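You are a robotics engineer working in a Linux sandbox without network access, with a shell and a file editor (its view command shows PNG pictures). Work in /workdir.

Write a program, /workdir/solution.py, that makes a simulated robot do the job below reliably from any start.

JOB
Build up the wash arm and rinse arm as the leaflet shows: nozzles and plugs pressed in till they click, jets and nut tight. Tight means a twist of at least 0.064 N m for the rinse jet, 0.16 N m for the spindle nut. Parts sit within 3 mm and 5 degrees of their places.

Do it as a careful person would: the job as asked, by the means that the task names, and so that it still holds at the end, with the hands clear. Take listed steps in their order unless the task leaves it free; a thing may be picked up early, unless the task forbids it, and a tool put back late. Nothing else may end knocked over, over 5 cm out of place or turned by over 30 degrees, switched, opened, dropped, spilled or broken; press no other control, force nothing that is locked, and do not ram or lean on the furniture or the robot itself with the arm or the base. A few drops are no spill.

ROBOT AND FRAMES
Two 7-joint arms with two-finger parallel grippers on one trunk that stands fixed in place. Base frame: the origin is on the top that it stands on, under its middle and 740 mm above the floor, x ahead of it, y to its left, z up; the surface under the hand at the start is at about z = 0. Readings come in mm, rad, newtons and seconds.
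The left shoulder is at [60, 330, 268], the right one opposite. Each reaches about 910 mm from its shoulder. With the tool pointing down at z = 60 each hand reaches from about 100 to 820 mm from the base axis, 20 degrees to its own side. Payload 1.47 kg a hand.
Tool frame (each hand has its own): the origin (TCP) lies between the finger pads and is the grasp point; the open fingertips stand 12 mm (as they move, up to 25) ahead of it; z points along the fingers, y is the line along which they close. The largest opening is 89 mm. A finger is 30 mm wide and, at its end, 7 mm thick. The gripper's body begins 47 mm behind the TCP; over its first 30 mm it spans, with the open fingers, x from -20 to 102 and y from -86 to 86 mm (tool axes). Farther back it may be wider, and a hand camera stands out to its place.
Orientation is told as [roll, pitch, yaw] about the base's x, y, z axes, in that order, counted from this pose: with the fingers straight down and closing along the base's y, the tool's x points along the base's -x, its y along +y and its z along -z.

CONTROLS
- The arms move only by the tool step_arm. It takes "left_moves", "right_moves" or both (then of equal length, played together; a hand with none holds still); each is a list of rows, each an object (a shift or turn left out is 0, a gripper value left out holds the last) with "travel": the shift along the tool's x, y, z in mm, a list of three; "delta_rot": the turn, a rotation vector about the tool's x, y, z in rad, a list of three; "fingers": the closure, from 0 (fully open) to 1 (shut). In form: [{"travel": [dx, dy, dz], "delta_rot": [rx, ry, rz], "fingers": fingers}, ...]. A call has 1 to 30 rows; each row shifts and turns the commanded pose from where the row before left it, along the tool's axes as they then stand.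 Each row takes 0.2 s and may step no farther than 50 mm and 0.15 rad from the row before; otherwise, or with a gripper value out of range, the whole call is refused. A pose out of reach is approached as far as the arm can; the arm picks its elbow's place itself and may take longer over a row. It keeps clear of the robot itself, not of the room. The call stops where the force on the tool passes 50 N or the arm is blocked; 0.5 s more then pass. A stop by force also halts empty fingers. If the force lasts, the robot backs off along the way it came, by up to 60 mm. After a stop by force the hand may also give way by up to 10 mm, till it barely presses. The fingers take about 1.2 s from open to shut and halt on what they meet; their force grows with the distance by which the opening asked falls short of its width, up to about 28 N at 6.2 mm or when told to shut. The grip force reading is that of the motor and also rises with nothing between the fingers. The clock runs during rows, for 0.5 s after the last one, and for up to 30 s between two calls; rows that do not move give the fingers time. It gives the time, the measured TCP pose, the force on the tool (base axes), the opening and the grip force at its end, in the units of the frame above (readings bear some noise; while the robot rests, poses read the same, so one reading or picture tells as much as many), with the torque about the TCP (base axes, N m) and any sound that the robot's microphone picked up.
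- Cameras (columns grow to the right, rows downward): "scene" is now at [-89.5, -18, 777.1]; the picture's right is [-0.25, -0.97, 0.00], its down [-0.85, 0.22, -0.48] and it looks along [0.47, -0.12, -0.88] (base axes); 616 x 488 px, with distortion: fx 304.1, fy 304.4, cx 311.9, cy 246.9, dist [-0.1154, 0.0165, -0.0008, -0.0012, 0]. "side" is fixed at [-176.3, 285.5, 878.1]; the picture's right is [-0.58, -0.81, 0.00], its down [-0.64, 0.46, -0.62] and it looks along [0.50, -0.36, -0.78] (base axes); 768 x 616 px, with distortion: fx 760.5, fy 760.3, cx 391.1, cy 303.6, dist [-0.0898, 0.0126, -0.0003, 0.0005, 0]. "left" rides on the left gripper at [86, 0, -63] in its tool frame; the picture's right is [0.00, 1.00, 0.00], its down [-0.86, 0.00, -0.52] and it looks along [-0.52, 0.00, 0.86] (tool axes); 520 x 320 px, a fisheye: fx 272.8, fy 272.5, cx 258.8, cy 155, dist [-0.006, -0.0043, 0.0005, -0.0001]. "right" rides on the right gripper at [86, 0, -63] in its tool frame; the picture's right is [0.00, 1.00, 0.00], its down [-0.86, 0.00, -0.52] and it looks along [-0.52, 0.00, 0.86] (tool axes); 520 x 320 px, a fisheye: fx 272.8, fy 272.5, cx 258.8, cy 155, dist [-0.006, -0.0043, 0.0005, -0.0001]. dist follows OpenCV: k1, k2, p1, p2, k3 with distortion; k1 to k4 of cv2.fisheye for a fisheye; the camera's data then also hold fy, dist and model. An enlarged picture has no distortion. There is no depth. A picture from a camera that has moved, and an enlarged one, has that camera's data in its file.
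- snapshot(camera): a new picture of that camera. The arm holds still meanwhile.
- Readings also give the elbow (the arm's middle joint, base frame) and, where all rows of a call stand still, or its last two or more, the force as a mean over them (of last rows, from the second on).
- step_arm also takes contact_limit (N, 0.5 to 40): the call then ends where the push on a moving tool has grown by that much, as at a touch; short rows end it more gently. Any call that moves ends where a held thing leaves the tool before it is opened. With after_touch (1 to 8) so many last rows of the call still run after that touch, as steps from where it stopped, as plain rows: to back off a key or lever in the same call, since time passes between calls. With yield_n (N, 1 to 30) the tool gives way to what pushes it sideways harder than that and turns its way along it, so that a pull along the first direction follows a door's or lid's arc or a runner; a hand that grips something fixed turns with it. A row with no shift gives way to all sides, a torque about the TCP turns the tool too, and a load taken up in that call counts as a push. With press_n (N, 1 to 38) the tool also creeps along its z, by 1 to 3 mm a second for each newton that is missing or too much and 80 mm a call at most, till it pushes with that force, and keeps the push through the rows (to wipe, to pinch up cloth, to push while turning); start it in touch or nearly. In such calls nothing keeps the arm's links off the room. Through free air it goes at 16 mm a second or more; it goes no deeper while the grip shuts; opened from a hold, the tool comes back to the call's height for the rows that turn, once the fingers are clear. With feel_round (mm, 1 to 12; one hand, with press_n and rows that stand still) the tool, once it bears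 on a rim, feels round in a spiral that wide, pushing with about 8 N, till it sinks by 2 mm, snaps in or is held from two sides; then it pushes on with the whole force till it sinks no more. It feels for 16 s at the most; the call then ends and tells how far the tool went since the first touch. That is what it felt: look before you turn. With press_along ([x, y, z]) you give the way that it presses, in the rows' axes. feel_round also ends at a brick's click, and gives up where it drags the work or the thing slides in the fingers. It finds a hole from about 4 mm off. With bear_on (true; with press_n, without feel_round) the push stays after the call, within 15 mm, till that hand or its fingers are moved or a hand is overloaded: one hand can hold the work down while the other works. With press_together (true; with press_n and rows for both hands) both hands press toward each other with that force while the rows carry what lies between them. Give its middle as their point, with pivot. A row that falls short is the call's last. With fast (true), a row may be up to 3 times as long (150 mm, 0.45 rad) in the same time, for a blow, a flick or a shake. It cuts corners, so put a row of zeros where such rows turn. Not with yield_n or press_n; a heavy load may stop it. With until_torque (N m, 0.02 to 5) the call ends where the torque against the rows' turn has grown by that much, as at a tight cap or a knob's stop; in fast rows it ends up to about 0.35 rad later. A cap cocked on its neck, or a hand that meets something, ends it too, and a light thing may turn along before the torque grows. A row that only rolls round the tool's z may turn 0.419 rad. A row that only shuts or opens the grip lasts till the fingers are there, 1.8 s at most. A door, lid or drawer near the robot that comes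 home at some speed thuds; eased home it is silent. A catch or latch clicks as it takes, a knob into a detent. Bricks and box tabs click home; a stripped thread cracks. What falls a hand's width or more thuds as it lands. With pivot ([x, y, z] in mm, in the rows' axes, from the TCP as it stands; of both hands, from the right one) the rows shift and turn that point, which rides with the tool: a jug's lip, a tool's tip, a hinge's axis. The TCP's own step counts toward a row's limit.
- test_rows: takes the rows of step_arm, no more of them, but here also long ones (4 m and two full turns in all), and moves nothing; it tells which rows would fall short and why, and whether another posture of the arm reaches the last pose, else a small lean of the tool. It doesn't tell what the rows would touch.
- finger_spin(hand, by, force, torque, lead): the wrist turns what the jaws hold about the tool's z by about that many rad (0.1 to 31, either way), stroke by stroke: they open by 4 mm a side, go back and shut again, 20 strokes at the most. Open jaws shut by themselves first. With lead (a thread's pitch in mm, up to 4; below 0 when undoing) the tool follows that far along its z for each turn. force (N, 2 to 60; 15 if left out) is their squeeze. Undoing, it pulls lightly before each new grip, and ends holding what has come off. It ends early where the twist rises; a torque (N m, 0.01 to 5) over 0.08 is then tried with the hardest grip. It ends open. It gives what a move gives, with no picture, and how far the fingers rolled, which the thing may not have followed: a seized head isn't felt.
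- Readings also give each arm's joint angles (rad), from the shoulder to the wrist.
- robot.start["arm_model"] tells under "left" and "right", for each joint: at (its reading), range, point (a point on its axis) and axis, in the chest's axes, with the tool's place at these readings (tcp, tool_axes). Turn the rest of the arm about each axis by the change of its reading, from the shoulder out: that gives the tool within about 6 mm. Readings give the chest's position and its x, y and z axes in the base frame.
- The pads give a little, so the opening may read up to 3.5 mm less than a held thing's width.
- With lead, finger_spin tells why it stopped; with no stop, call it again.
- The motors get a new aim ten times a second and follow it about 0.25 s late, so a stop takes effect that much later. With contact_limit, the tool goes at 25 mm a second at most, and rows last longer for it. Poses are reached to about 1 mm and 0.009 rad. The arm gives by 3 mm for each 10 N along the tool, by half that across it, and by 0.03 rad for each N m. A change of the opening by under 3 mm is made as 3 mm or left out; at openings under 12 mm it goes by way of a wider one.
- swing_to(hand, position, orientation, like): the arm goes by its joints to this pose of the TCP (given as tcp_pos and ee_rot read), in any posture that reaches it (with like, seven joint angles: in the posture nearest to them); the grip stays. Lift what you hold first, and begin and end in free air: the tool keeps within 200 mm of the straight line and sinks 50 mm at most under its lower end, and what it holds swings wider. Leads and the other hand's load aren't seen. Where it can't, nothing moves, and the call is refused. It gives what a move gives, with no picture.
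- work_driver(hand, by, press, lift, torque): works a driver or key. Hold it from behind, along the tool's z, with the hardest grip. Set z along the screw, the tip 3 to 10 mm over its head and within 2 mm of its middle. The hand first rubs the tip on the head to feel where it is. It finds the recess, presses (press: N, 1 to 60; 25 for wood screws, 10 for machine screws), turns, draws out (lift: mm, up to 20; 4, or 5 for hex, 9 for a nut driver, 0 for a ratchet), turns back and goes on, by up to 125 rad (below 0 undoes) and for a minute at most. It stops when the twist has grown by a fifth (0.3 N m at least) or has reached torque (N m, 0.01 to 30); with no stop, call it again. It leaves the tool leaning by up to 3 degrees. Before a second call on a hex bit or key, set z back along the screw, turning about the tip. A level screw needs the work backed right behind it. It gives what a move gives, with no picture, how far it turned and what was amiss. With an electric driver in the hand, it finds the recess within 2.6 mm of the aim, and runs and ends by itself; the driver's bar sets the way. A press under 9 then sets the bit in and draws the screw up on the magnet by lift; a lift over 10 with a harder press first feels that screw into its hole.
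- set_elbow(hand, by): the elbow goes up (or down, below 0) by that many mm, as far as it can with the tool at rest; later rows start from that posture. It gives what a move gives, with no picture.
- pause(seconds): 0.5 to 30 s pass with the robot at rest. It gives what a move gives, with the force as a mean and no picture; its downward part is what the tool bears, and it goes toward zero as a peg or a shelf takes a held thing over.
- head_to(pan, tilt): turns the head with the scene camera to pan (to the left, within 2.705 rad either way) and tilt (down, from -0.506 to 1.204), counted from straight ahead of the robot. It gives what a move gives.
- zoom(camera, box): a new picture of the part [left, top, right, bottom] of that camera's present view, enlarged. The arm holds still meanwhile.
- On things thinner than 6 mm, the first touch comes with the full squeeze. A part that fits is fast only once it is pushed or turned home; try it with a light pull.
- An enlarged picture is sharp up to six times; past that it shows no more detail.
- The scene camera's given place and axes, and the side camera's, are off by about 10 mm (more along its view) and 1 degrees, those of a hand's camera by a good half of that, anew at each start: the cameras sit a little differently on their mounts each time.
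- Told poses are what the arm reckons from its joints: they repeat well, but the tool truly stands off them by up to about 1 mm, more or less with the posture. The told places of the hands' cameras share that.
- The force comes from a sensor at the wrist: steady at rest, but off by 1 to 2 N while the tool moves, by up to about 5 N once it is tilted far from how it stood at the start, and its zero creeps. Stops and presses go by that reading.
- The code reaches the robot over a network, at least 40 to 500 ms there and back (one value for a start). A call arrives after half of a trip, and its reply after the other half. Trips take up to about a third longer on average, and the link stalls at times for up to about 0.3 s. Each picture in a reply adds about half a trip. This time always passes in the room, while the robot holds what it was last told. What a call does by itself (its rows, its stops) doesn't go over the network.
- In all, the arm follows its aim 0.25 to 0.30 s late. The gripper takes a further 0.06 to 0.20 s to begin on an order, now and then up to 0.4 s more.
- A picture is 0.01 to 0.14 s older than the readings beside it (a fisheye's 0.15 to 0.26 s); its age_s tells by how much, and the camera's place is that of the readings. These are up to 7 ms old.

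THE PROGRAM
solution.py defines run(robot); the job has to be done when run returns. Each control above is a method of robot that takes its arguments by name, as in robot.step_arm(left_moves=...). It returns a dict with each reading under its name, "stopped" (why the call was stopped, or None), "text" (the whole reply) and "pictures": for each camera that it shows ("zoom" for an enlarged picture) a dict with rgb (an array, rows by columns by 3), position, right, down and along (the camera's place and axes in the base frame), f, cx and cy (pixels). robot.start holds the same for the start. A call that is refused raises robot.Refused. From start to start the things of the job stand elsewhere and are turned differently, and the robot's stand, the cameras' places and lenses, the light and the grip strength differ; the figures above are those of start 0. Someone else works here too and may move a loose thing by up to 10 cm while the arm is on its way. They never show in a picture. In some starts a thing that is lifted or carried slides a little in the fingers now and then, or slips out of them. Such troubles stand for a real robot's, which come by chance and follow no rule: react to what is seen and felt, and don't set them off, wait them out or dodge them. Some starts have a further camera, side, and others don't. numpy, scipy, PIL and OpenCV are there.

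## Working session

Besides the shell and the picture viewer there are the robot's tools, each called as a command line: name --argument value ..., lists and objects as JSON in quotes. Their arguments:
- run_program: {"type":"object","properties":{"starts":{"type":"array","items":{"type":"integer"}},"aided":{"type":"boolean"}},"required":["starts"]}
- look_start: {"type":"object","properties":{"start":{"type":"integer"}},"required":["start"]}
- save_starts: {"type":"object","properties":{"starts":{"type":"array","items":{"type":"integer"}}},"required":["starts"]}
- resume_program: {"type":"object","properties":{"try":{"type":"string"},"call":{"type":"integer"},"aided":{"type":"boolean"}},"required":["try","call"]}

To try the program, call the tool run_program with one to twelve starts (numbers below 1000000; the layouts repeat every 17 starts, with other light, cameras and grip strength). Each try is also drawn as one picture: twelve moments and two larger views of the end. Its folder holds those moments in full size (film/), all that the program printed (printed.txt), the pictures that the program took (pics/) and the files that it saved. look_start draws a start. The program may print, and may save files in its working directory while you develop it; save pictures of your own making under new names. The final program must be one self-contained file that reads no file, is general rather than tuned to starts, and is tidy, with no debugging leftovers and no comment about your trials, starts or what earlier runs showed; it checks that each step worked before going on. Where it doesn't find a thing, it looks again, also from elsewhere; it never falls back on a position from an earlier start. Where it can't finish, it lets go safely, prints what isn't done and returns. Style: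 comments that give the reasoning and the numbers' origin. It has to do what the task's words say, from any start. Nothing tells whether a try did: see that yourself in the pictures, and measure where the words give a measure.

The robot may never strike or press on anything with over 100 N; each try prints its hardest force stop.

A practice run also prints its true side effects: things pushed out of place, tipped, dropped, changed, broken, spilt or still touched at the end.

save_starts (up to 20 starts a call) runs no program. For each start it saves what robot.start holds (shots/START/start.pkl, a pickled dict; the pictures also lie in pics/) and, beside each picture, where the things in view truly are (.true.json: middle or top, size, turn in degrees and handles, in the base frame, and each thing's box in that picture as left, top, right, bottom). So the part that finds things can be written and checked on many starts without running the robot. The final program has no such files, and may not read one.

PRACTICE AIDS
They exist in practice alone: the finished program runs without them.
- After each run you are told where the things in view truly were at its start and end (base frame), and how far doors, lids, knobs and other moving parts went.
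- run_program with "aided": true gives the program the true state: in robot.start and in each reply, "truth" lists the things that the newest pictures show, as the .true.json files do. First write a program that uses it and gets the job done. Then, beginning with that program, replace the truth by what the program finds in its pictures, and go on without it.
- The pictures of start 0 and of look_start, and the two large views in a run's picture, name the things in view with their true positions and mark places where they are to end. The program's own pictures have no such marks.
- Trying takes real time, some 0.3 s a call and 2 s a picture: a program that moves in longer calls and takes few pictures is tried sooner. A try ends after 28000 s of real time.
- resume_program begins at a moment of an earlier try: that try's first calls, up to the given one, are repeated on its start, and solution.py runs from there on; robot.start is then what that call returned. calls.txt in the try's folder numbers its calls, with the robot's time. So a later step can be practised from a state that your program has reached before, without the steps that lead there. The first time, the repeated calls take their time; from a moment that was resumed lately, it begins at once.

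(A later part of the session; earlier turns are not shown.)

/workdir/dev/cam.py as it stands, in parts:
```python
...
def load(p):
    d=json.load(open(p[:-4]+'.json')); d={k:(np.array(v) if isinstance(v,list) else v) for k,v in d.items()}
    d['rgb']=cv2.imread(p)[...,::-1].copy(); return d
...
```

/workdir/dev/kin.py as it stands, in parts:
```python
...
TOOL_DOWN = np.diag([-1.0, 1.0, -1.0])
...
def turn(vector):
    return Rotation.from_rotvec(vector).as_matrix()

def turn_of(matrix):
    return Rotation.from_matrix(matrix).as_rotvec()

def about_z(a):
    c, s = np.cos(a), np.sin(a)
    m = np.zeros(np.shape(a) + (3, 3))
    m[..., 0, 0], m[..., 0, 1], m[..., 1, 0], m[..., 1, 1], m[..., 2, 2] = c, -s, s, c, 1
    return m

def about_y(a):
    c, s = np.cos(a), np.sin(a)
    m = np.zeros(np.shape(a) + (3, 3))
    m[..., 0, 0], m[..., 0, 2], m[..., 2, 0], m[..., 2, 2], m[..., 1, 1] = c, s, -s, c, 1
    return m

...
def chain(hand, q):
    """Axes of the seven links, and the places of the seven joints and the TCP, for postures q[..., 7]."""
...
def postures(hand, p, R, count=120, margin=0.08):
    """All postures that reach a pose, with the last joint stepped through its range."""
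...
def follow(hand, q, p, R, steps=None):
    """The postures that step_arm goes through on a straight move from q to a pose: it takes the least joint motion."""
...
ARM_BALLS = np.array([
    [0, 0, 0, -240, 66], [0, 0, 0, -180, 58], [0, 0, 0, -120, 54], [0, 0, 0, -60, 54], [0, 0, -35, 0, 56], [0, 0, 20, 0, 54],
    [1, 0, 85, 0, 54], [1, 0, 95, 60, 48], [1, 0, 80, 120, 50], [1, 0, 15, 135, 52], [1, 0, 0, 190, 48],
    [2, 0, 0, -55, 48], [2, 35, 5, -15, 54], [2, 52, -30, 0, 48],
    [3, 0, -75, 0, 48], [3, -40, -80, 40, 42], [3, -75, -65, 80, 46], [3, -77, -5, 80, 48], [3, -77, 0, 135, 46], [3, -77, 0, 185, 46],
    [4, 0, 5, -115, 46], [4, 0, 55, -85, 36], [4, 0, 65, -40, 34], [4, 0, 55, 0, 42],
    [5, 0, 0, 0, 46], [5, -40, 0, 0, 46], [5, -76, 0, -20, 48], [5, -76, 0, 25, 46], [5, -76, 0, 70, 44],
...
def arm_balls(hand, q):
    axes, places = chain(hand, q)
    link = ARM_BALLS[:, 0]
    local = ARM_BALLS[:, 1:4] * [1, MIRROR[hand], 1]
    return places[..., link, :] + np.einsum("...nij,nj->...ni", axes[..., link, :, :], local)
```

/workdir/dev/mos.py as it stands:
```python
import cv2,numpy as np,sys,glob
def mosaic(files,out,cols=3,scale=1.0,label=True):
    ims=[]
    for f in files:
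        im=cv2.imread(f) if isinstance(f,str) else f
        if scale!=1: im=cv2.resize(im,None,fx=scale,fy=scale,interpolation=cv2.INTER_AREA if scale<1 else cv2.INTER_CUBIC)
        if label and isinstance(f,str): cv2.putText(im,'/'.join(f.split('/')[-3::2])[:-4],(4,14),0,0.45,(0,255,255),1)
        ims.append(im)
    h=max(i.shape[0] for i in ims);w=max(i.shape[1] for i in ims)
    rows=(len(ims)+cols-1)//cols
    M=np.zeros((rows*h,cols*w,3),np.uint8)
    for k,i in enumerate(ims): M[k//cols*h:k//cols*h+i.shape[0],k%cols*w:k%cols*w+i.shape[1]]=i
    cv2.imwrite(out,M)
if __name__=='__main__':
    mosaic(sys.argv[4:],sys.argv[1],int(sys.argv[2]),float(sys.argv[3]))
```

View /tmp/a.png

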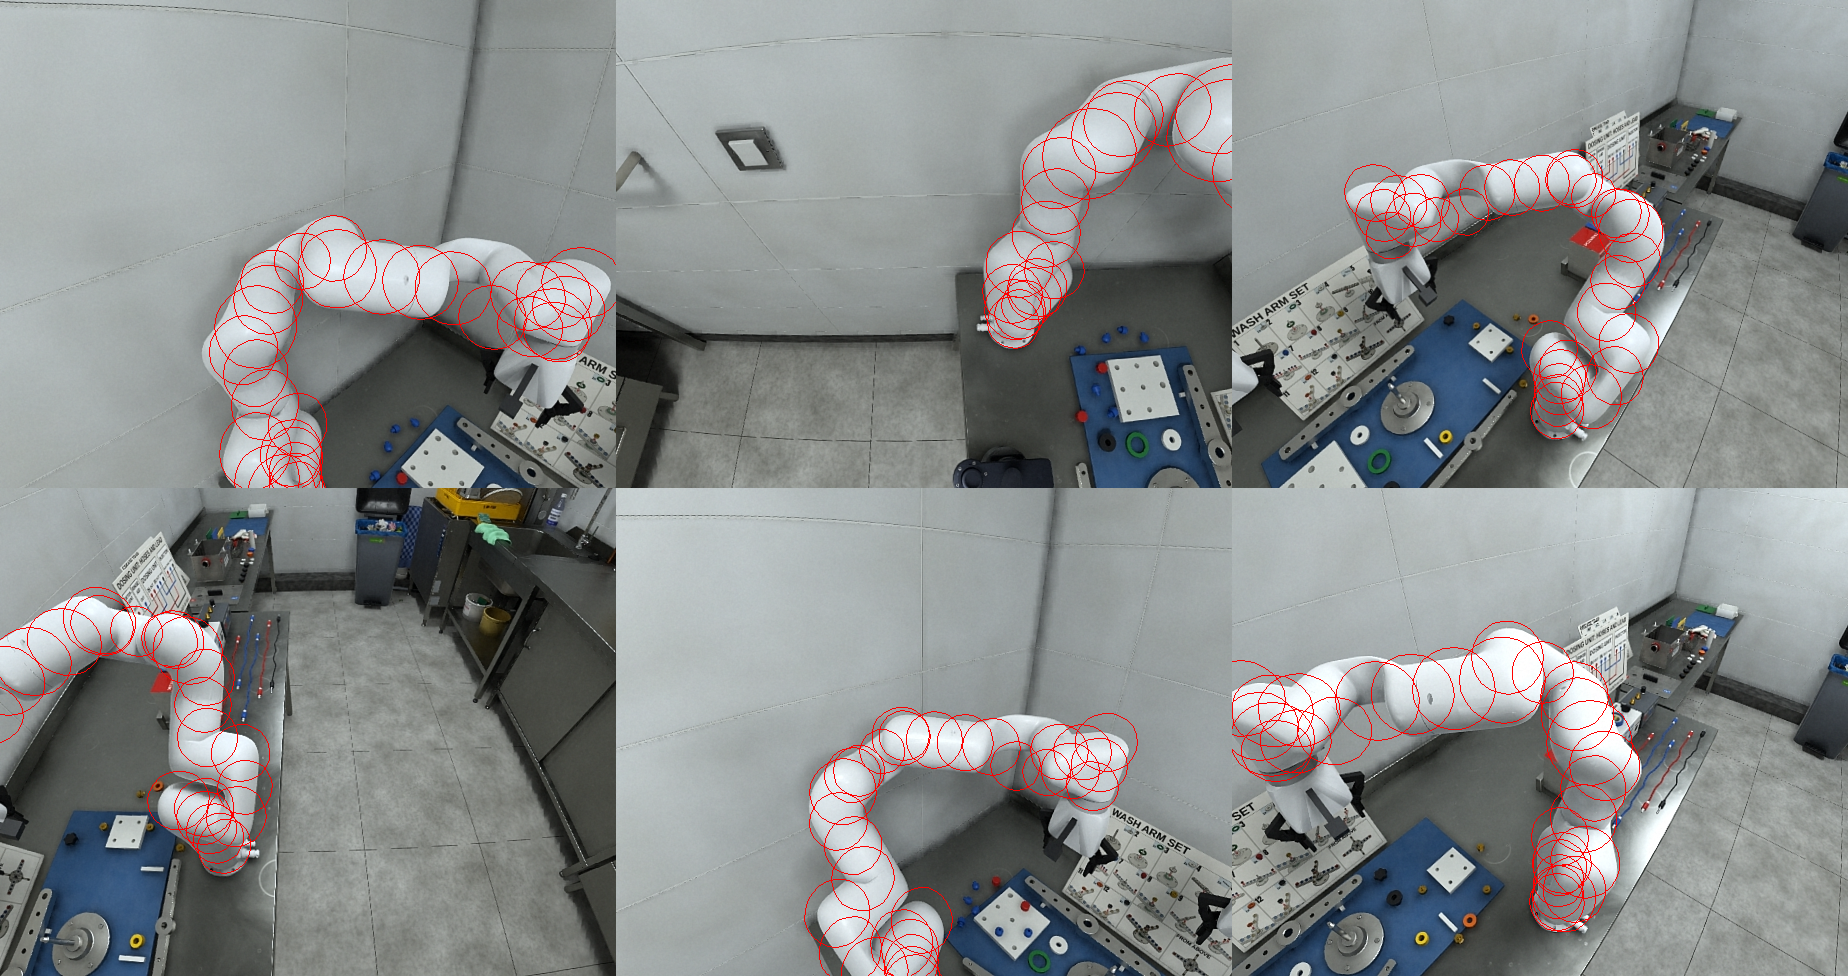

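```bash
cd /workdir; sed -i 's/\[4, 0, 5, -115, 46\], \[4, 0, 55, -85, 36\], \[4, 0, 65, -40, 34\], \[4, 0, 55, 0, 42\]/[4, 0, -5, -115, 46], [4, 0, -55, -85, 36], [4, 0, -65, -40, 34], [4, 0, -55, 0, 42]/; s/\[3, 0, -75, 0, 48\], \[3, -40, -80, 40, 42\]/[3, 0, -80, 0, 56], [3, -40, -82, 40, 48]/' dev/kin.py
cat > dev/xp.py <<'E'

# ---- experiment helpers
def rmat(rpy): return Rotation.from_euler('xyz',rpy).as_matrix()@TOOL_DOWN
def rpy(R): return Rotation.from_matrix(R@TOOL_DOWN).as_euler('xyz')
def aim(yaw,pitch=0.,roll=0.):
    "pitch>0: fingers point forward (camera goes up); in degrees"
    return about_z(np.radians(yaw))@about_y(-np.radians(pitch))@turn([np.radians(roll),0,0])@TOOL_DOWN
np.set_printoptions(precision=2,suppress=True,linewidth=160)
class X:
    def __init__(s,robot,wall=470):
        s.r=robot; s.last=robot.start; s.wall=wall; s.log=[]
    def take(s,r):
        if 'left_tcp_pos' in r: s.last=r
        if r.get('stopped'): print('   STOP',r['stopped'])
        known=('time_s','left_','right_','chest','head pan','hardest press','stops so far','left joints','right joints','taken','stopped in')
        for l in r['text'].split('\n'):
            if not l.startswith(known) and 'times; it has' not in l: print('   >>',l)
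        return r
    def pose(s,h): return np.array(s.last[h+'_tcp_pos'],float), rmat(s.last[h+'_ee_rot'])
    def q(s,h): return np.array(s.last[h+'_joint angles'],float)
    def F(s,h): return np.array(s.last[h+'_contact_force'],float)
    def w(s,h): return s.last[h+'_gripper_width']
    def show(s,h,tag=''):
        print(tag,h,'t',s.last['time_s'],'p',s.last[h+'_tcp_pos'],'r',s.last[h+'_ee_rot'],'F',s.last[h+'_contact_force'],'T',s.last[h+'_torque'],'w',s.w(h),s.last[h+'_gripper_force'])
    def rows(s,h,p,R,step=45,n=None):
        p0,Ra=s.pose(h); rv=turn_of(Ra.T@R)
        n=n or max(1,int(np.ceil(max(np.linalg.norm(p-p0)/step,np.linalg.norm(rv)/0.14))))
        out=[];Rc=Ra
        for i in range(n):
            out.append(dict(travel=list(map(float,Rc.T@(p-p0)/n)),delta_rot=list(map(float,rv/n))))
            Rc=Rc@turn(rv/n)
        return out
    def go(s,h,p,R=None,width=None,step=45,**kw):
        R=s.pose(h)[1] if R is None else R
        rows=s.rows(h,np.array(p,float),R,step)
        if width is not None:
            for r in rows: r['fingers']=float(np.clip(1-width/88.7,0,1))
        for i in range(0,len(rows),30):
            r=s.take(s.r.step_arm(**{h+'_moves':rows[i:i+30]},**kw))
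        return r
    def by(s,h,d,step=45,**kw):
        p,R=s.pose(h); d=R.T@np.array(d,float); n=max(1,int(np.ceil(np.linalg.norm(d)/step)))
        return s.take(s.r.step_arm(**{h+'_moves':[dict(travel=list(map(float,d/n)))]*n},**kw))
    def still(s,h,n,**kw): return s.take(s.r.step_arm(**{h+'_moves':[dict(travel=[0,0,0])]*n},**kw))
    def grip(s,h,width): return s.take(s.r.step_arm(**{h+'_moves':[dict(fingers=float(np.clip(1-width/88.7,0,1)))]}))
    def best(s,h,p,R):
        Q=postures(h,np.array(p,float),R,360,0.15)
        B=arm_balls(h,Q); r=ARM_BALLS[:,4]
        ok=((B[...,1]+r).max(1)<s.wall)&((B[:,4:,2]-r[4:]).min(1)>15)
        Q=Q[ok]; 
        if not len(Q): raise Exception('no posture')
        c=((Q-s.q(h))**2*[1,1,1,1,1,1,.2]).sum(1)+2*Q[:,2]**2+Q[:,0]**2
        return Q[c.argmin()]
    def swing(s,h,p,R):
        q=s.best(h,p,R); t=s.last['time_s']
        r=s.take(s.r.swing_to(hand=h,position=list(map(float,p)),orientation=list(map(float,rpy(R))),like=list(map(float,q))))
        print('swing',h,'dq',s.q(h)-q,'dp',s.pose(h)[0]-p,'dt',round(s.last['time_s']-t,1))
        return r
    def cam(s,c):
        if c=='scene' or c=='side':
            p=dict(s.r.start['pictures'][c]) if c in s.r.start.get('pictures',{}) else s.r.snapshot(camera=c)['pictures'][c]
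            return p
        if not hasattr(s,'intr'): s.intr={}
        if c not in s.intr: s.intr[c]=s.r.start['pictures'][c] if c in s.r.start.get('pictures',{}) else s.r.snapshot(camera=c)['pictures'][c]
        p=dict(s.intr[c]); t,R=s.pose(c)
        p.update(position=t+R@[86,0,-63],right=R@[0,1,0],down=R@[-.856,0,-.517],along=R@[-.517,0,.856]); return p
    def look(s,c,P,rad,tag=''):
        p=s.cam(c); d=np.array(P,float)-p['position']; v=np.array([[d@p['right'],d@p['down'],d@p['along']]])
        K=np.array([[p['f'],0,p['cx']],[0,p['fy'],p['cy']],[0,0,1]])
        if p['model']=='fisheye': uv=cv2.fisheye.projectPoints(v[None],np.zeros(3),np.zeros(3),K,np.array(p['dist']))[0].ravel()
        else: uv=cv2.projectPoints(v,np.zeros(3),np.zeros(3),K,np.array(p['dist']))[0].ravel()
        a=rad/np.linalg.norm(d)*p['f']; H,W=p['rgb'].shape[:2]
        box=[max(0,int(uv[0]-a)),max(0,int(uv[1]-a)),min(W,int(uv[0]+a)),min(H,int(uv[1]+a))]
        r=s.r.zoom(camera=c,box=box); z=r['pictures']['zoom']
        s.log.append(dict(tag=tag,cam=c,pic=z,poses={h:s.pose(h) for h in('left','right')},q={h:s.q(h) for h in('left','right')},w={h:s.w(h) for h in('left','right')}))
        if 'truth' in r: s.truth=r['truth']
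        return r
    def save(s): pickle.dump(s.log,open('log.pkl','wb'))
    def view(s,h,P,yaw,dist=130,tilt=25):
        "camera looks at P from dist, tilt deg off vertical; P sits 12 deg above the picture centre"
        R=aim(yaw,tilt-19); d=about_z(np.radians(yaw))@[np.sin(np.radians(tilt)),0,-np.cos(np.radians(tilt))]
        return np.array(P,float)-d*dist-R@[86,0,-63],R
def truth(r,name): return [t for t in r['truth'] if t['name']==name]
E
cat dev/kin.py dev/xp.py > solution.py; cat >> solution.py <<'E'
def run(robot):
    x=X(robot)
    x.swing('left',[330,250,280],aim(0))
    for h,P in (('right',[430,-520,60]),):
        x.swing(h,[P[0],P[1],200],aim(0))
        x.go(h,P); x.show(h)
        for w in (88.7,70,55,40,30,22,14,8,0):
            x.grip(h,w); x.go(h,[P[0],P[1],32]); x.still(h,3); f0=x.F(h)
            x.by(h,[0,0,-25],step=1,contact_limit=3); x.still(h,3); x.show(h,f'w{w} f0 {f0}')
            x.go(h,[P[0],P[1],40])
    h='right'
    x.grip(h,88.7); x.go(h,[430,-480,200])
    for tag,P,rad,dist in (('rack',[335,-390,20],70,220),('manifold',[370,-100,60],100,290),('nut',[470,-360,25],35,170),('jet',[375,-405,25],35,170),('jetl',[340,-505,10],50,170),('spacer',[234,-116,16],35,200)):
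        for yaw,tilt in ((0,20),(60,40),(120,30)):
            try:
                p,R=x.view(h,P,yaw,dist,tilt); p[2]=max(p[2],0)
                if tag=='spacer' and yaw==120: continue
                x.swing(h,p,R)
            except Exception as e: print(tag,yaw,e); continue
            x.look(h,P,rad,tag)
    x.save()
E
```

```text
(no output)
```

run_program --starts '[0]' --aided true

```text
start 0: the program ran to its end; ended at 147 s after 93 calls; force stops 0; side effects: none; picture: runs/005_start0/film.png
truly, at the start (base frame, mm): arm manifold middle [370.0, -100.0, 77.0], turned -90.0 degrees; seal ring middle [315.0, 25.0, 12.0], turned 90.0 degrees; thrust washer middle [405.0, 25.0, 12.0], turned 90.0 degrees; wash arm middle [496.0, -14.0, 29.0], turned -90.0 degrees; bearing bush middle [232.0, 39.0, 24.0], turned 179.0 degrees; spacer sleeve middle [234.0, -116.0, 16.0], turned -29.0 degrees; rinse arm middle [178.0, -152.0, 9.0], turned 92.0 degrees; top washer middle [294.0, -523.0, 4.0], turned -58.0 degrees; wash nozzle middle [229.0, 252.0, 11.0], turned 171.0 degrees; wash nozzle middle [243.0, 152.0, 19.0], turned 9.0 degrees; wash nozzle middle [269.0, 99.0, 19.0], turned -69.0 degrees; wash nozzle middle [310.0, 279.0, 11.0], turned 55.0 degrees; wash nozzle middle [362.0, 297.0, 11.0], turned 164.0 degrees; wash nozzle middle [418.0, 273.0, 11.0], turned 90.0 degrees; end plug middle [192.0, 98.0, 13.0], turned -68.0 degrees; end plug middle [266.0, 201.0, 21.0], turned -86.0 degrees
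truly, at the end (base frame, mm): arm manifold middle [370.0, -100.0, 77.0], turned -90.0 degrees; seal ring middle [315.0, 25.0, 12.0], turned 90.0 degrees; thrust washer middle [405.0, 25.0, 12.0], turned 90.0 degrees; wash arm middle [496.0, -14.0, 29.0], turned -90.0 degrees; bearing bush middle [232.0, 39.0, 24.0], turned 179.0 degrees; spacer sleeve middle [234.0, -116.0, 16.0], turned -29.0 degrees; rinse arm middle [178.0, -152.0, 9.0], turned 92.0 degrees; top washer middle [294.0, -523.0, 4.0], turned -58.0 degrees; wash nozzle middle [229.0, 252.0, 11.0], turned 171.0 degrees; wash nozzle middle [243.0, 152.0, 19.0], turned 9.0 degrees; wash nozzle middle [269.0, 99.0, 19.0], turned -69.0 degrees; wash nozzle middle [310.0, 279.0, 11.0], turned 55.0 degrees; wash nozzle middle [362.0, 297.0, 11.0], turned 164.0 degrees; wash nozzle middle [418.0, 273.0, 11.0], turned 90.0 degrees; end plug middle [192.0, 98.0, 13.0], turned -68.0 degrees; end plug middle [266.0, 201.0, 21.0], turned -86.0 degrees
 -519.5, 25.0] r [-0.002, 0.002, 0.0] F [-0.7, -0.5, 0.4] T [0.09, -0.07, 0.01] w 22.0 0.0
   STOP stopped in row 9 (right hand): the force on the tool changed by as much as was asked; the commanded pose now lies on the row's line, as far along as the tool got
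w14 f0 [ 0.2 -0.3 -0.6] right t 70.3 p [430.3, -520.5, 25.3] r [-0.003, 0.002, 0.0] F [-0.1, -0.6, -0.2] T [0.1, 0.02, 0.0] w 13.9 0.0
   STOP stopped in row 9 (right hand): the force on the tool changed by as much as was asked; the commanded pose now lies on the row's line, as far along as the tool got
w8 f0 [-0.5  0.1 -0.3] right t 78.3 p [429.9, -519.4, 25.0] r [-0.003, 0.002, 0.0] F [0.0, -0.1, 0.1] T [0.04, 0.04, 0.01] w 8.1 0.0
   STOP stopped in row 10 (right hand): the force on the tool changed by as much as was asked; the commanded pose now lies on the row's line, as far along as the tool got
w0 f0 [-0.3  0.  -0.4] right t 86.6 p [430.4, -519.5, 24.5] r [-0.003, 0.002, 0.001] F [-0.6, -0.4, 0.0] T [0.07, -0.06, 0.01] w 0.0 22.6
swing right dq [-0.  0.  0.  0.  0. -0. -0.] dp [-0.14 -0.4  -0.24] dt 1.7
swing right dq [ 0.02 -0.01 -0.02  0.   -0.02 -0.    0.01] dp [-0.13 -0.12  0.07] dt 6.1
swing right dq [-0.   -0.    0.    0.   -0.   -0.   -0.01] dp [ 0.02 -0.36 -0.19] dt 2.1
swing right dq [ 0.04  0.   -0.03 -0.   -0.01  0.    0.01] dp [-0.3  -0.1   0.28] dt 4.8
swing right dq [-0.02 -0.    0.02  0.    0.02  0.01 -0.02] dp [-0.23 -0.05 -0.26] dt 6.5
swing right dq [ 0.02 -0.   -0.02  0.   -0.01 -0.01  0.  ] dp [-0.08 -0.05 -0.31] dt 2.2
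swing right dq [ 0.   -0.01 -0.    0.   -0.01 -0.    0.01] dp [-0.34 -0.1   0.34] dt 2.8
swing right dq [-0.04  0.01  0.04 -0.01  0.01  0.01 -0.  ] dp [ 0.3  -0.15 -0.43] dt 2.7
swing right dq [ 0.2  0.  -0.2 -0.   0.   0.  -0. ] dp [-0.18  0.29 -0.19] dt 2.0
swing right dq [ 0.02 -0.   -0.02  0.01 -0.01 -0.    0.  ] dp [-0.34  0.1  -0.26] dt 3.5
swing right dq [ 0.01  0.   -0.02 -0.   -0.    0.    0.  ] dp [ 0.4  -0.45  0.07] dt 2.9
swing right dq [ 0.03 -0.   -0.03  0.   -0.01 -0.    0.  ] dp [-0.18 -0.01 -0.39] dt 1.8
swing right dq [-0.03  0.    0.03  0.    0.01 -0.   -0.  ] dp [-0.14  0.1  -0.66] dt 3.4
swing right dq [ 0.05 -0.   -0.05 -0.   -0.01 -0.    0.01] dp [ 0.1  -0.35 -0.33] dt 3.0
swing right dq [ 0.03 -0.   -0.03  0.   -0.01 -0.    0.  ] dp [ 0.12  0.59 -0.39] dt 1.8
swing right dq [ 0.02  0.   -0.02 -0.   -0.02 -0.    0.02] dp [ 0.12  0.7  -0.05] dt 4.3
swing right dq [ 0.02  0.   -0.01 -0.   -0.01  0.01  0.01] dp [-0.55 -0.35 -0.61] dt 4.0
```

```bash
cd /workdir; grep -v -e STOP -e '^swing right' runs/005_start0/printed.txt | cut -c1-150; ls runs/005_start0; python3 dev/mos.py /tmp/a.png 6 0.62 runs/005_start0/pics/*zoom.png
```

```text
swing left dq [-0.   -0.   -0.    0.    0.01 -0.   -0.01] dp [ 0.3  0.4 -0.2] dt 6.8
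 right t 9.8 p [431.0, -519.4, 59.3] r [-0.002, 0.004, 0.002] F [-0.2, -0.7, -0.6] T [0.11, 0.01, 0.0] w 88.7 0.2
w88.7 f0 [ 0.4 -0.3  0.4] right t 19.4 p [430.2, -520.3, 12.4] r [-0.002, 0.002, 0.002] F [0.2, -0.4, 0.1] T [0.08, 0.05, 0.01] w 88.7 0.0
w70 f0 [-0.1 -0.5  0.2] right t 28.9 p [430.3, -520.4, 19.1] r [-0.002, 0.002, 0.001] F [-0.1, 0.0, 0.0] T [0.03, -0.01, 0.0] w 69.9 0.0
w55 f0 [ 0.4 -0.4 -0.1] right t 37.9 p [430.5, -520.1, 22.1] r [-0.002, 0.002, 0.0] F [-0.1, -0.1, 0.6] T [0.05, 0.01, 0.01] w 54.8 0.3
w40 f0 [-0.2 -0.3  0. ] right t 46.2 p [429.4, -520.1, 24.2] r [-0.002, 0.002, 0.0] F [0.1, -0.4, 0.3] T [0.06, 0.02, 0.0] w 40.0 0.0
w30 f0 [-0.6 -0.2 -0.4] right t 54.2 p [430.0, -519.5, 25.2] r [-0.002, 0.002, 0.0] F [-0.3, -0.5, 0.4] T [0.07, -0.02, 0.0] w 29.9 0.0
w22 f0 [-0.4 -0.1  0. ] right t 62.4 p [430.0, -519.5, 25.0] r [-0.002, 0.002, 0.0] F [-0.7, -0.5, 0.4] T [0.09, -0.07, 0.01] w 22.0 0.0
w14 f0 [ 0.2 -0.3 -0.6] right t 70.3 p [430.3, -520.5, 25.3] r [-0.003, 0.002, 0.0] F [-0.1, -0.6, -0.2] T [0.1, 0.02, 0.0] w 13.9 0.0
w8 f0 [-0.5  0.1 -0.3] right t 78.3 p [429.9, -519.4, 25.0] r [-0.003, 0.002, 0.0] F [0.0, -0.1, 0.1] T [0.04, 0.04, 0.01] w 8.1 0.0
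w0 f0 [-0.3  0.  -0.4] right t 86.6 p [430.4, -519.5, 24.5] r [-0.003, 0.002, 0.001] F [-0.6, -0.4, 0.0] T [0.07, -0.06, 0.01] w 0.0 22.6
calls.txt
film
film.png
log.pkl
pics
printed.txt
solution.py
```

View /tmp/a.png

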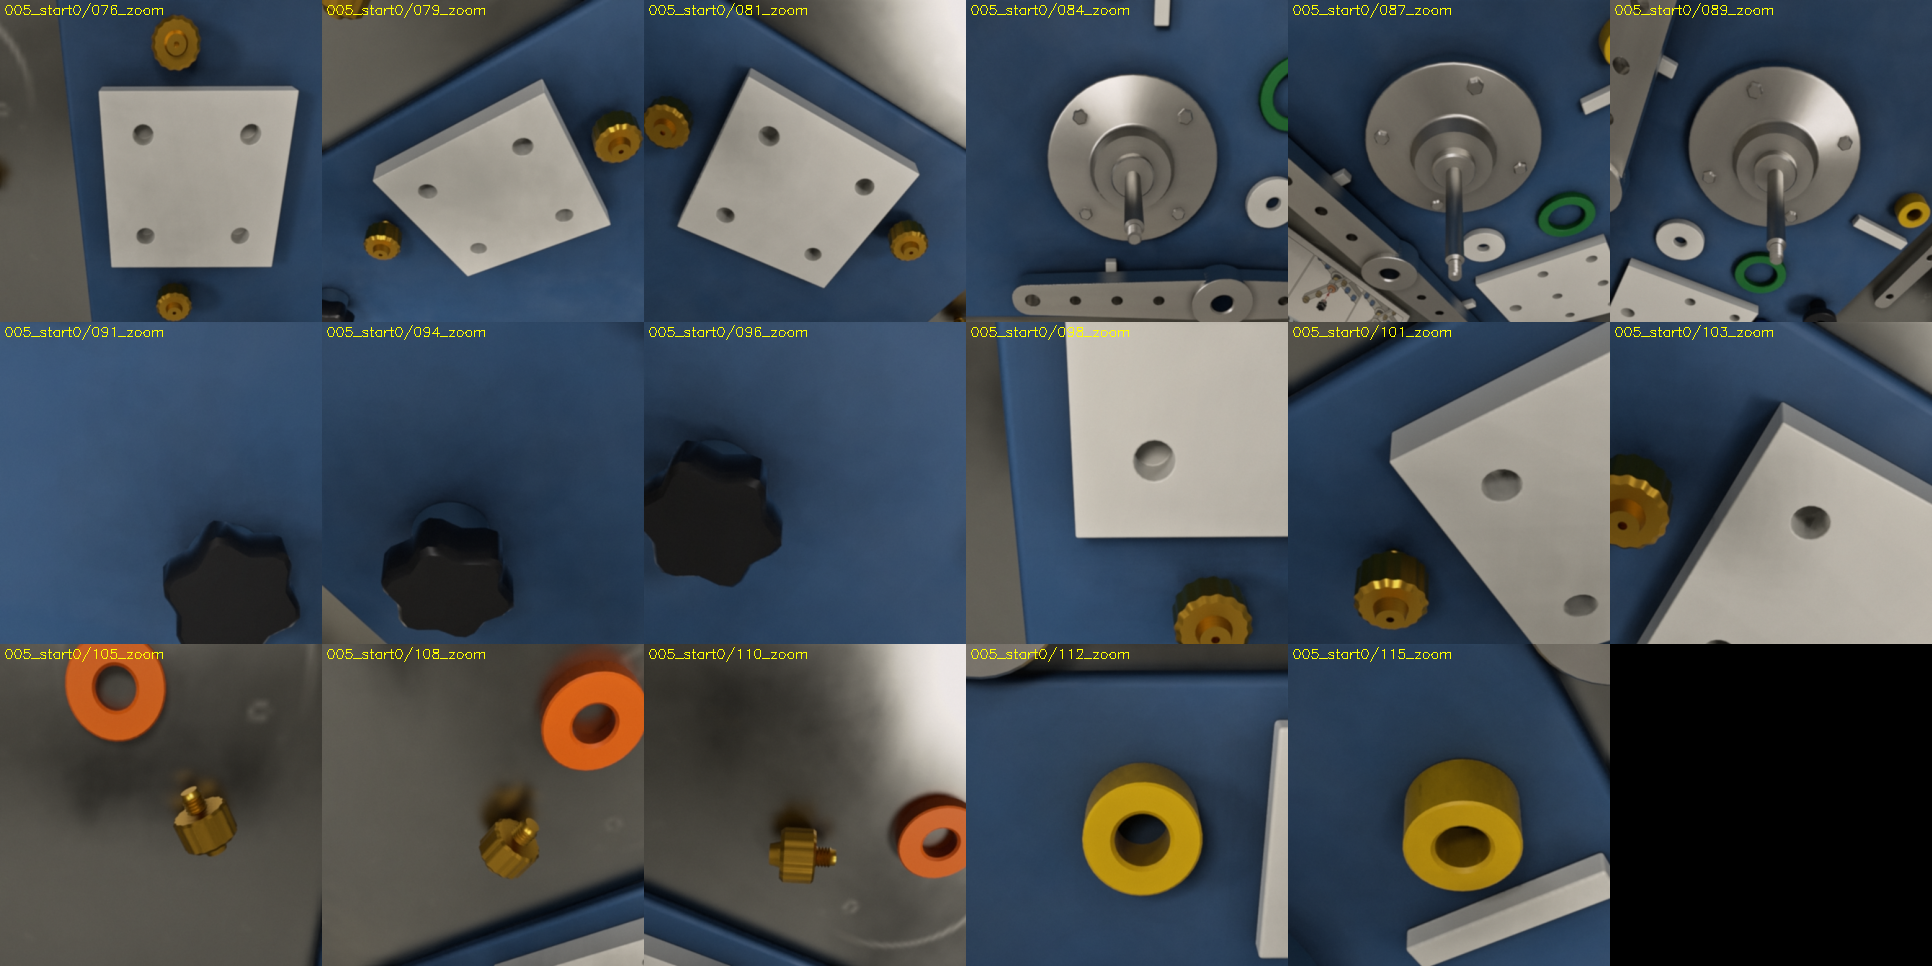

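```bash
cd /workdir
cat dev/kin.py dev/xp.py > solution.py; cat >> solution.py <<'E'
def run(robot):
    x=X(robot)
    robot.head_to(pan=0,tilt=1.1)
    def shots(h,L):
        for tag,P,rad,dist,views in L:
            for yaw,tilt in views:
                try:
                    p,R=x.view(h,P,yaw,dist,tilt)
                    x.swing(h,p+[0,0,max(0,230-p[2])],R); x.go(h,p,R); x.still(h,2)
                except Exception as e: print(tag,yaw,e); continue
                x.look(h,P,rad,tag)
                x.by(h,[0,0,max(1,230-p[2])])
    x.swing('right',[330,-400,280],aim(0))
    shots('left',[('rack',[365,148,20],100,280,[(0,15),(-60,35),(-120,15),(-170,35),(40,30),(-90,45)]),
       ('nozzle',[362,297,11],25,160,[(0,8),(-20,45)]),
       ('plug',[192,98,13],25,200,[(-110,62),(-90,10)]),
       ('bush',[232,39,24],32,220,[(-150,65),(-90,10)]),
       ('ring',[315,25,12],35,200,[(-90,10),(-120,55)]),
       ('thrust',[405,25,12],35,200,[(-90,10),(-90,50)]),
       ('wash',[496,90,35],120,300,[(0,15),(-10,50)]),
       ])
    x.swing('left',[330,250,280],aim(0))
    shots('right',[('rack2',[335,-390,20],75,250,[(0,15),(60,35),(120,15),(170,35),(-40,30),(90,45)]),
       ('manifold',[370,-100,75],90,300,[(60,65),(90,10)]),
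       ('tip',[370,-100,130],25,200,[(60,65)]),
       ('boss',[370,-100,35],40,280,[(60,65)]),
       ('nut',[497,-343,25],32,200,[(30,65),(0,10)]),
       ('jet',[403,-395,25],25,200,[(100,62),(0,10)]),
       ('jetl',[345,-493,10],28,160,[(0,8)]),
       ('top',[294,-523,4],28,180,[(-20,45)]),
       ('rinse',[178,-100,15],100,300,[(110,15),(150,45)]),
       ])
    x.swing('right',[330,-400,280],aim(0))
    x.intr={}; sc=robot.snapshot(camera='scene')['pictures']['scene']; robot.start['pictures']['scene']=sc
    for tag,P,rad in (('rack',[365,148,20],110),('rack2',[335,-390,20],90),('manifold',[370,-100,50],110)): x.look('scene',P,rad,tag)
    x.save()
E
```

```text
(no output)
```

run_program --starts '[0]' --aided true

```text
start 0: the program ran to its end; ended at 233 s after 180 calls; force stops 0; side effects: none; picture: runs/006_start0/film.png
truly, at the start (base frame, mm): arm manifold middle [370.0, -100.0, 77.0], turned -90.0 degrees; seal ring middle [315.0, 25.0, 12.0], turned 90.0 degrees; thrust washer middle [405.0, 25.0, 12.0], turned 90.0 degrees; wash arm middle [496.0, -14.0, 29.0], turned -90.0 degrees; bearing bush middle [232.0, 39.0, 24.0], turned 179.0 degrees; spacer sleeve middle [234.0, -116.0, 16.0], turned -29.0 degrees; rinse arm middle [178.0, -152.0, 9.0], turned 92.0 degrees; top washer middle [294.0, -523.0, 4.0], turned -58.0 degrees; wash nozzle middle [229.0, 252.0, 11.0], turned 171.0 degrees; wash nozzle middle [243.0, 152.0, 19.0], turned 9.0 degrees; wash nozzle middle [269.0, 99.0, 19.0], turned -69.0 degrees; wash nozzle middle [310.0, 279.0, 11.0], turned 55.0 degrees; wash nozzle middle [362.0, 297.0, 11.0], turned 164.0 degrees; wash nozzle middle [418.0, 273.0, 11.0], turned 90.0 degrees; end plug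 middle [192.0, 98.0, 13.0], turned -68.0 degrees; end plug middle [266.0, 201.0, 21.0], turned -86.0 degrees
truly, at the end (base frame, mm): arm manifold middle [370.0, -100.0, 77.0], turned -90.0 degrees; seal ring middle [315.0, 25.0, 12.0], turned 90.0 degrees; thrust washer middle [405.0, 25.0, 12.0], turned 90.0 degrees; wash arm middle [496.0, -14.0, 29.0], turned -90.0 degrees; bearing bush middle [232.0, 39.0, 24.0], turned 179.0 degrees; spacer sleeve middle [234.0, -116.0, 16.0], turned -29.0 degrees; rinse arm middle [178.0, -152.0, 9.0], turned 92.0 degrees; top washer middle [294.0, -523.0, 4.0], turned -58.0 degrees; wash nozzle middle [229.0, 252.0, 11.0], turned 171.0 degrees; wash nozzle middle [243.0, 152.0, 19.0], turned 9.0 degrees; wash nozzle middle [269.0, 99.0, 19.0], turned -69.0 degrees; wash nozzle middle [310.0, 279.0, 11.0], turned 55.0 degrees; wash nozzle middle [362.0, 297.0, 11.0], turned 164.0 degrees; wash nozzle middle [418.0, 273.0, 11.0], turned 90.0 degrees; end plug middle [192.0, 98.0, 13.0], turned -68.0 degrees; end plug middle [266.0, 201.0, 21.0], turned -86.0 degrees
 0.  0.  0. -0. -0.  0.  0.] dp [-0.19 -0.16  0.2 ] dt 2.8
swing left dq [-0.01 -0.    0.01  0.    0.   -0.   -0.  ] dp [-0.4  -0.44 -0.4 ] dt 2.4
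swing left dq [ 0.04  0.   -0.04 -0.   -0.    0.   -0.  ] dp [-0.09  0.24  0.3 ] dt 2.9
swing left dq [-0.03 -0.01  0.03 -0.    0.01  0.   -0.  ] dp [0.   0.08 0.2 ] dt 3.0
swing left dq [-0.09  0.    0.09 -0.    0.    0.   -0.  ] dp [ 0.3   0.16 -0.4 ] dt 1.5
swing left dq [ 0.01 -0.   -0.01  0.    0.   -0.01 -0.  ] dp [ 0.59 -0.36  0.1 ] dt 2.5
swing left dq [-0.09  0.    0.1  -0.   -0.02  0.    0.02] dp [ 0.1  -0.44  0.3 ] dt 2.4
swing left dq [ 0.01  0.   -0.01 -0.   -0.    0.   -0.  ] dp [-0.7   0.45  0.  ] dt 1.9
swing left dq [ 0.04 -0.   -0.05 -0.    0.01  0.   -0.01] dp [-0.05 -0.1   0.47] dt 5.7
swing left dq [-0.01 -0.01  0.01  0.    0.02 -0.   -0.02] dp [-0.63  0.13 -0.1 ] dt 2.0
swing left dq [-0. -0.  0. -0. -0. -0.  0.] dp [ 0.3  0.1 -0.2] dt 7.0
swing right dq [ 0.01 -0.   -0.01 -0.   -0.    0.    0.  ] dp [-0.19  0.3  -0.5 ] dt 1.1
swing right dq [ 0.01  0.   -0.01  0.   -0.   -0.    0.  ] dp [ 0.18  0.05 -0.5 ] dt 6.1
swing right dq [-0.02  0.    0.02 -0.    0.01  0.   -0.01] dp [-0.05 -0.15  0.1 ] dt 1.7
swing right dq [ 0.01  0.   -0.01 -0.   -0.    0.    0.01] dp [-0.   -0.17 -0.2 ] dt 2.1
swing right dq [ 0.  0. -0. -0. -0.  0.  0.] dp [0.08 0.24 0.  ] dt 3.6
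swing right dq [-0.04  0.    0.03 -0.    0.01  0.   -0.  ] dp [ 0.   -0.14 -0.1 ] dt 4.5
manifold 60 it found no way there; nothing moved
swing right dq [-0.04 -0.01  0.04  0.    0.01 -0.   -0.01] dp [0.1  0.11 0.34] dt 2.9
swing right dq [ 0.01 -0.   -0.01  0.   -0.   -0.01  0.  ] dp [-0.2  -0.71 -0.02] dt 2.3
boss 60 it found no way there; nothing moved
swing right dq [-0.01  0.    0.01 -0.    0.    0.    0.  ] dp [-0.01  0.9  -0.1 ] dt 2.3
swing right dq [ 0.01  0.02 -0.02 -0.    0.01  0.01 -0.01] dp [ 0.44 -0.2   0.5 ] dt 2.5
swing right dq [-0.01 -0.    0.01  0.   -0.   -0.    0.  ] dp [-0.28  0.55  0.6 ] dt 3.4
swing right dq [ 0.05  0.01 -0.05  0.   -0.01 -0.    0.01] dp [0.14 0.3  0.  ] dt 3.5
swing right dq [ 0.01  0.   -0.01 -0.   -0.   -0.    0.  ] dp [ 0.57 -0.2  -0.3 ] dt 1.5
swing right dq [-0.04  0.    0.04  0.    0.06 -0.01 -0.04] dp [-0.18 -0.15 -0.6 ] dt 1.9
swing right dq [ 0.03  0.01 -0.02  0.   -0.02 -0.    0.01] dp [-0.22  0.08 -0.33] dt 2.2
swing right dq [-0.01  0.    0.   -0.    0.    0.    0.  ] dp [ 0.75 -0.09 -0.1 ] dt 2.4
swing right dq [-0.04  0.    0.03  0.    0.02  0.   -0.02] dp [ 0.   0.1 -0.4] dt 3.3
```

```bash
cd /workdir; grep -v -e '^swing' runs/006_start0/printed.txt | cut -c1-150; python3 - <<'E'
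import pickle,sys,cv2
sys.path.insert(0,'dev');from mos import mosaic
L=pickle.load(open('runs/006_start0/log.pkl','rb'));ims=[]
for i,e in enumerate(L):
    im=cv2.resize(e['pic']['rgb'][...,::-1],(260,260),interpolation=cv2.INTER_AREA);cv2.putText(im,f"{i} {e['tag']}",(3,14),0,.5,(0,255,255));ims.append(im)
mosaic(ims,'/tmp/a.png',7)
E
```

```text
   STOP stopped in row 2 (left hand): the arm was blocked (forearm on something outside); the commanded pose is now the measured one
   >> the left forearm leant on something, up to 41 N
   >> the left forearm leant on something, up to 7 N
manifold 60 it found no way there; nothing moved
boss 60 it found no way there; nothing moved
```

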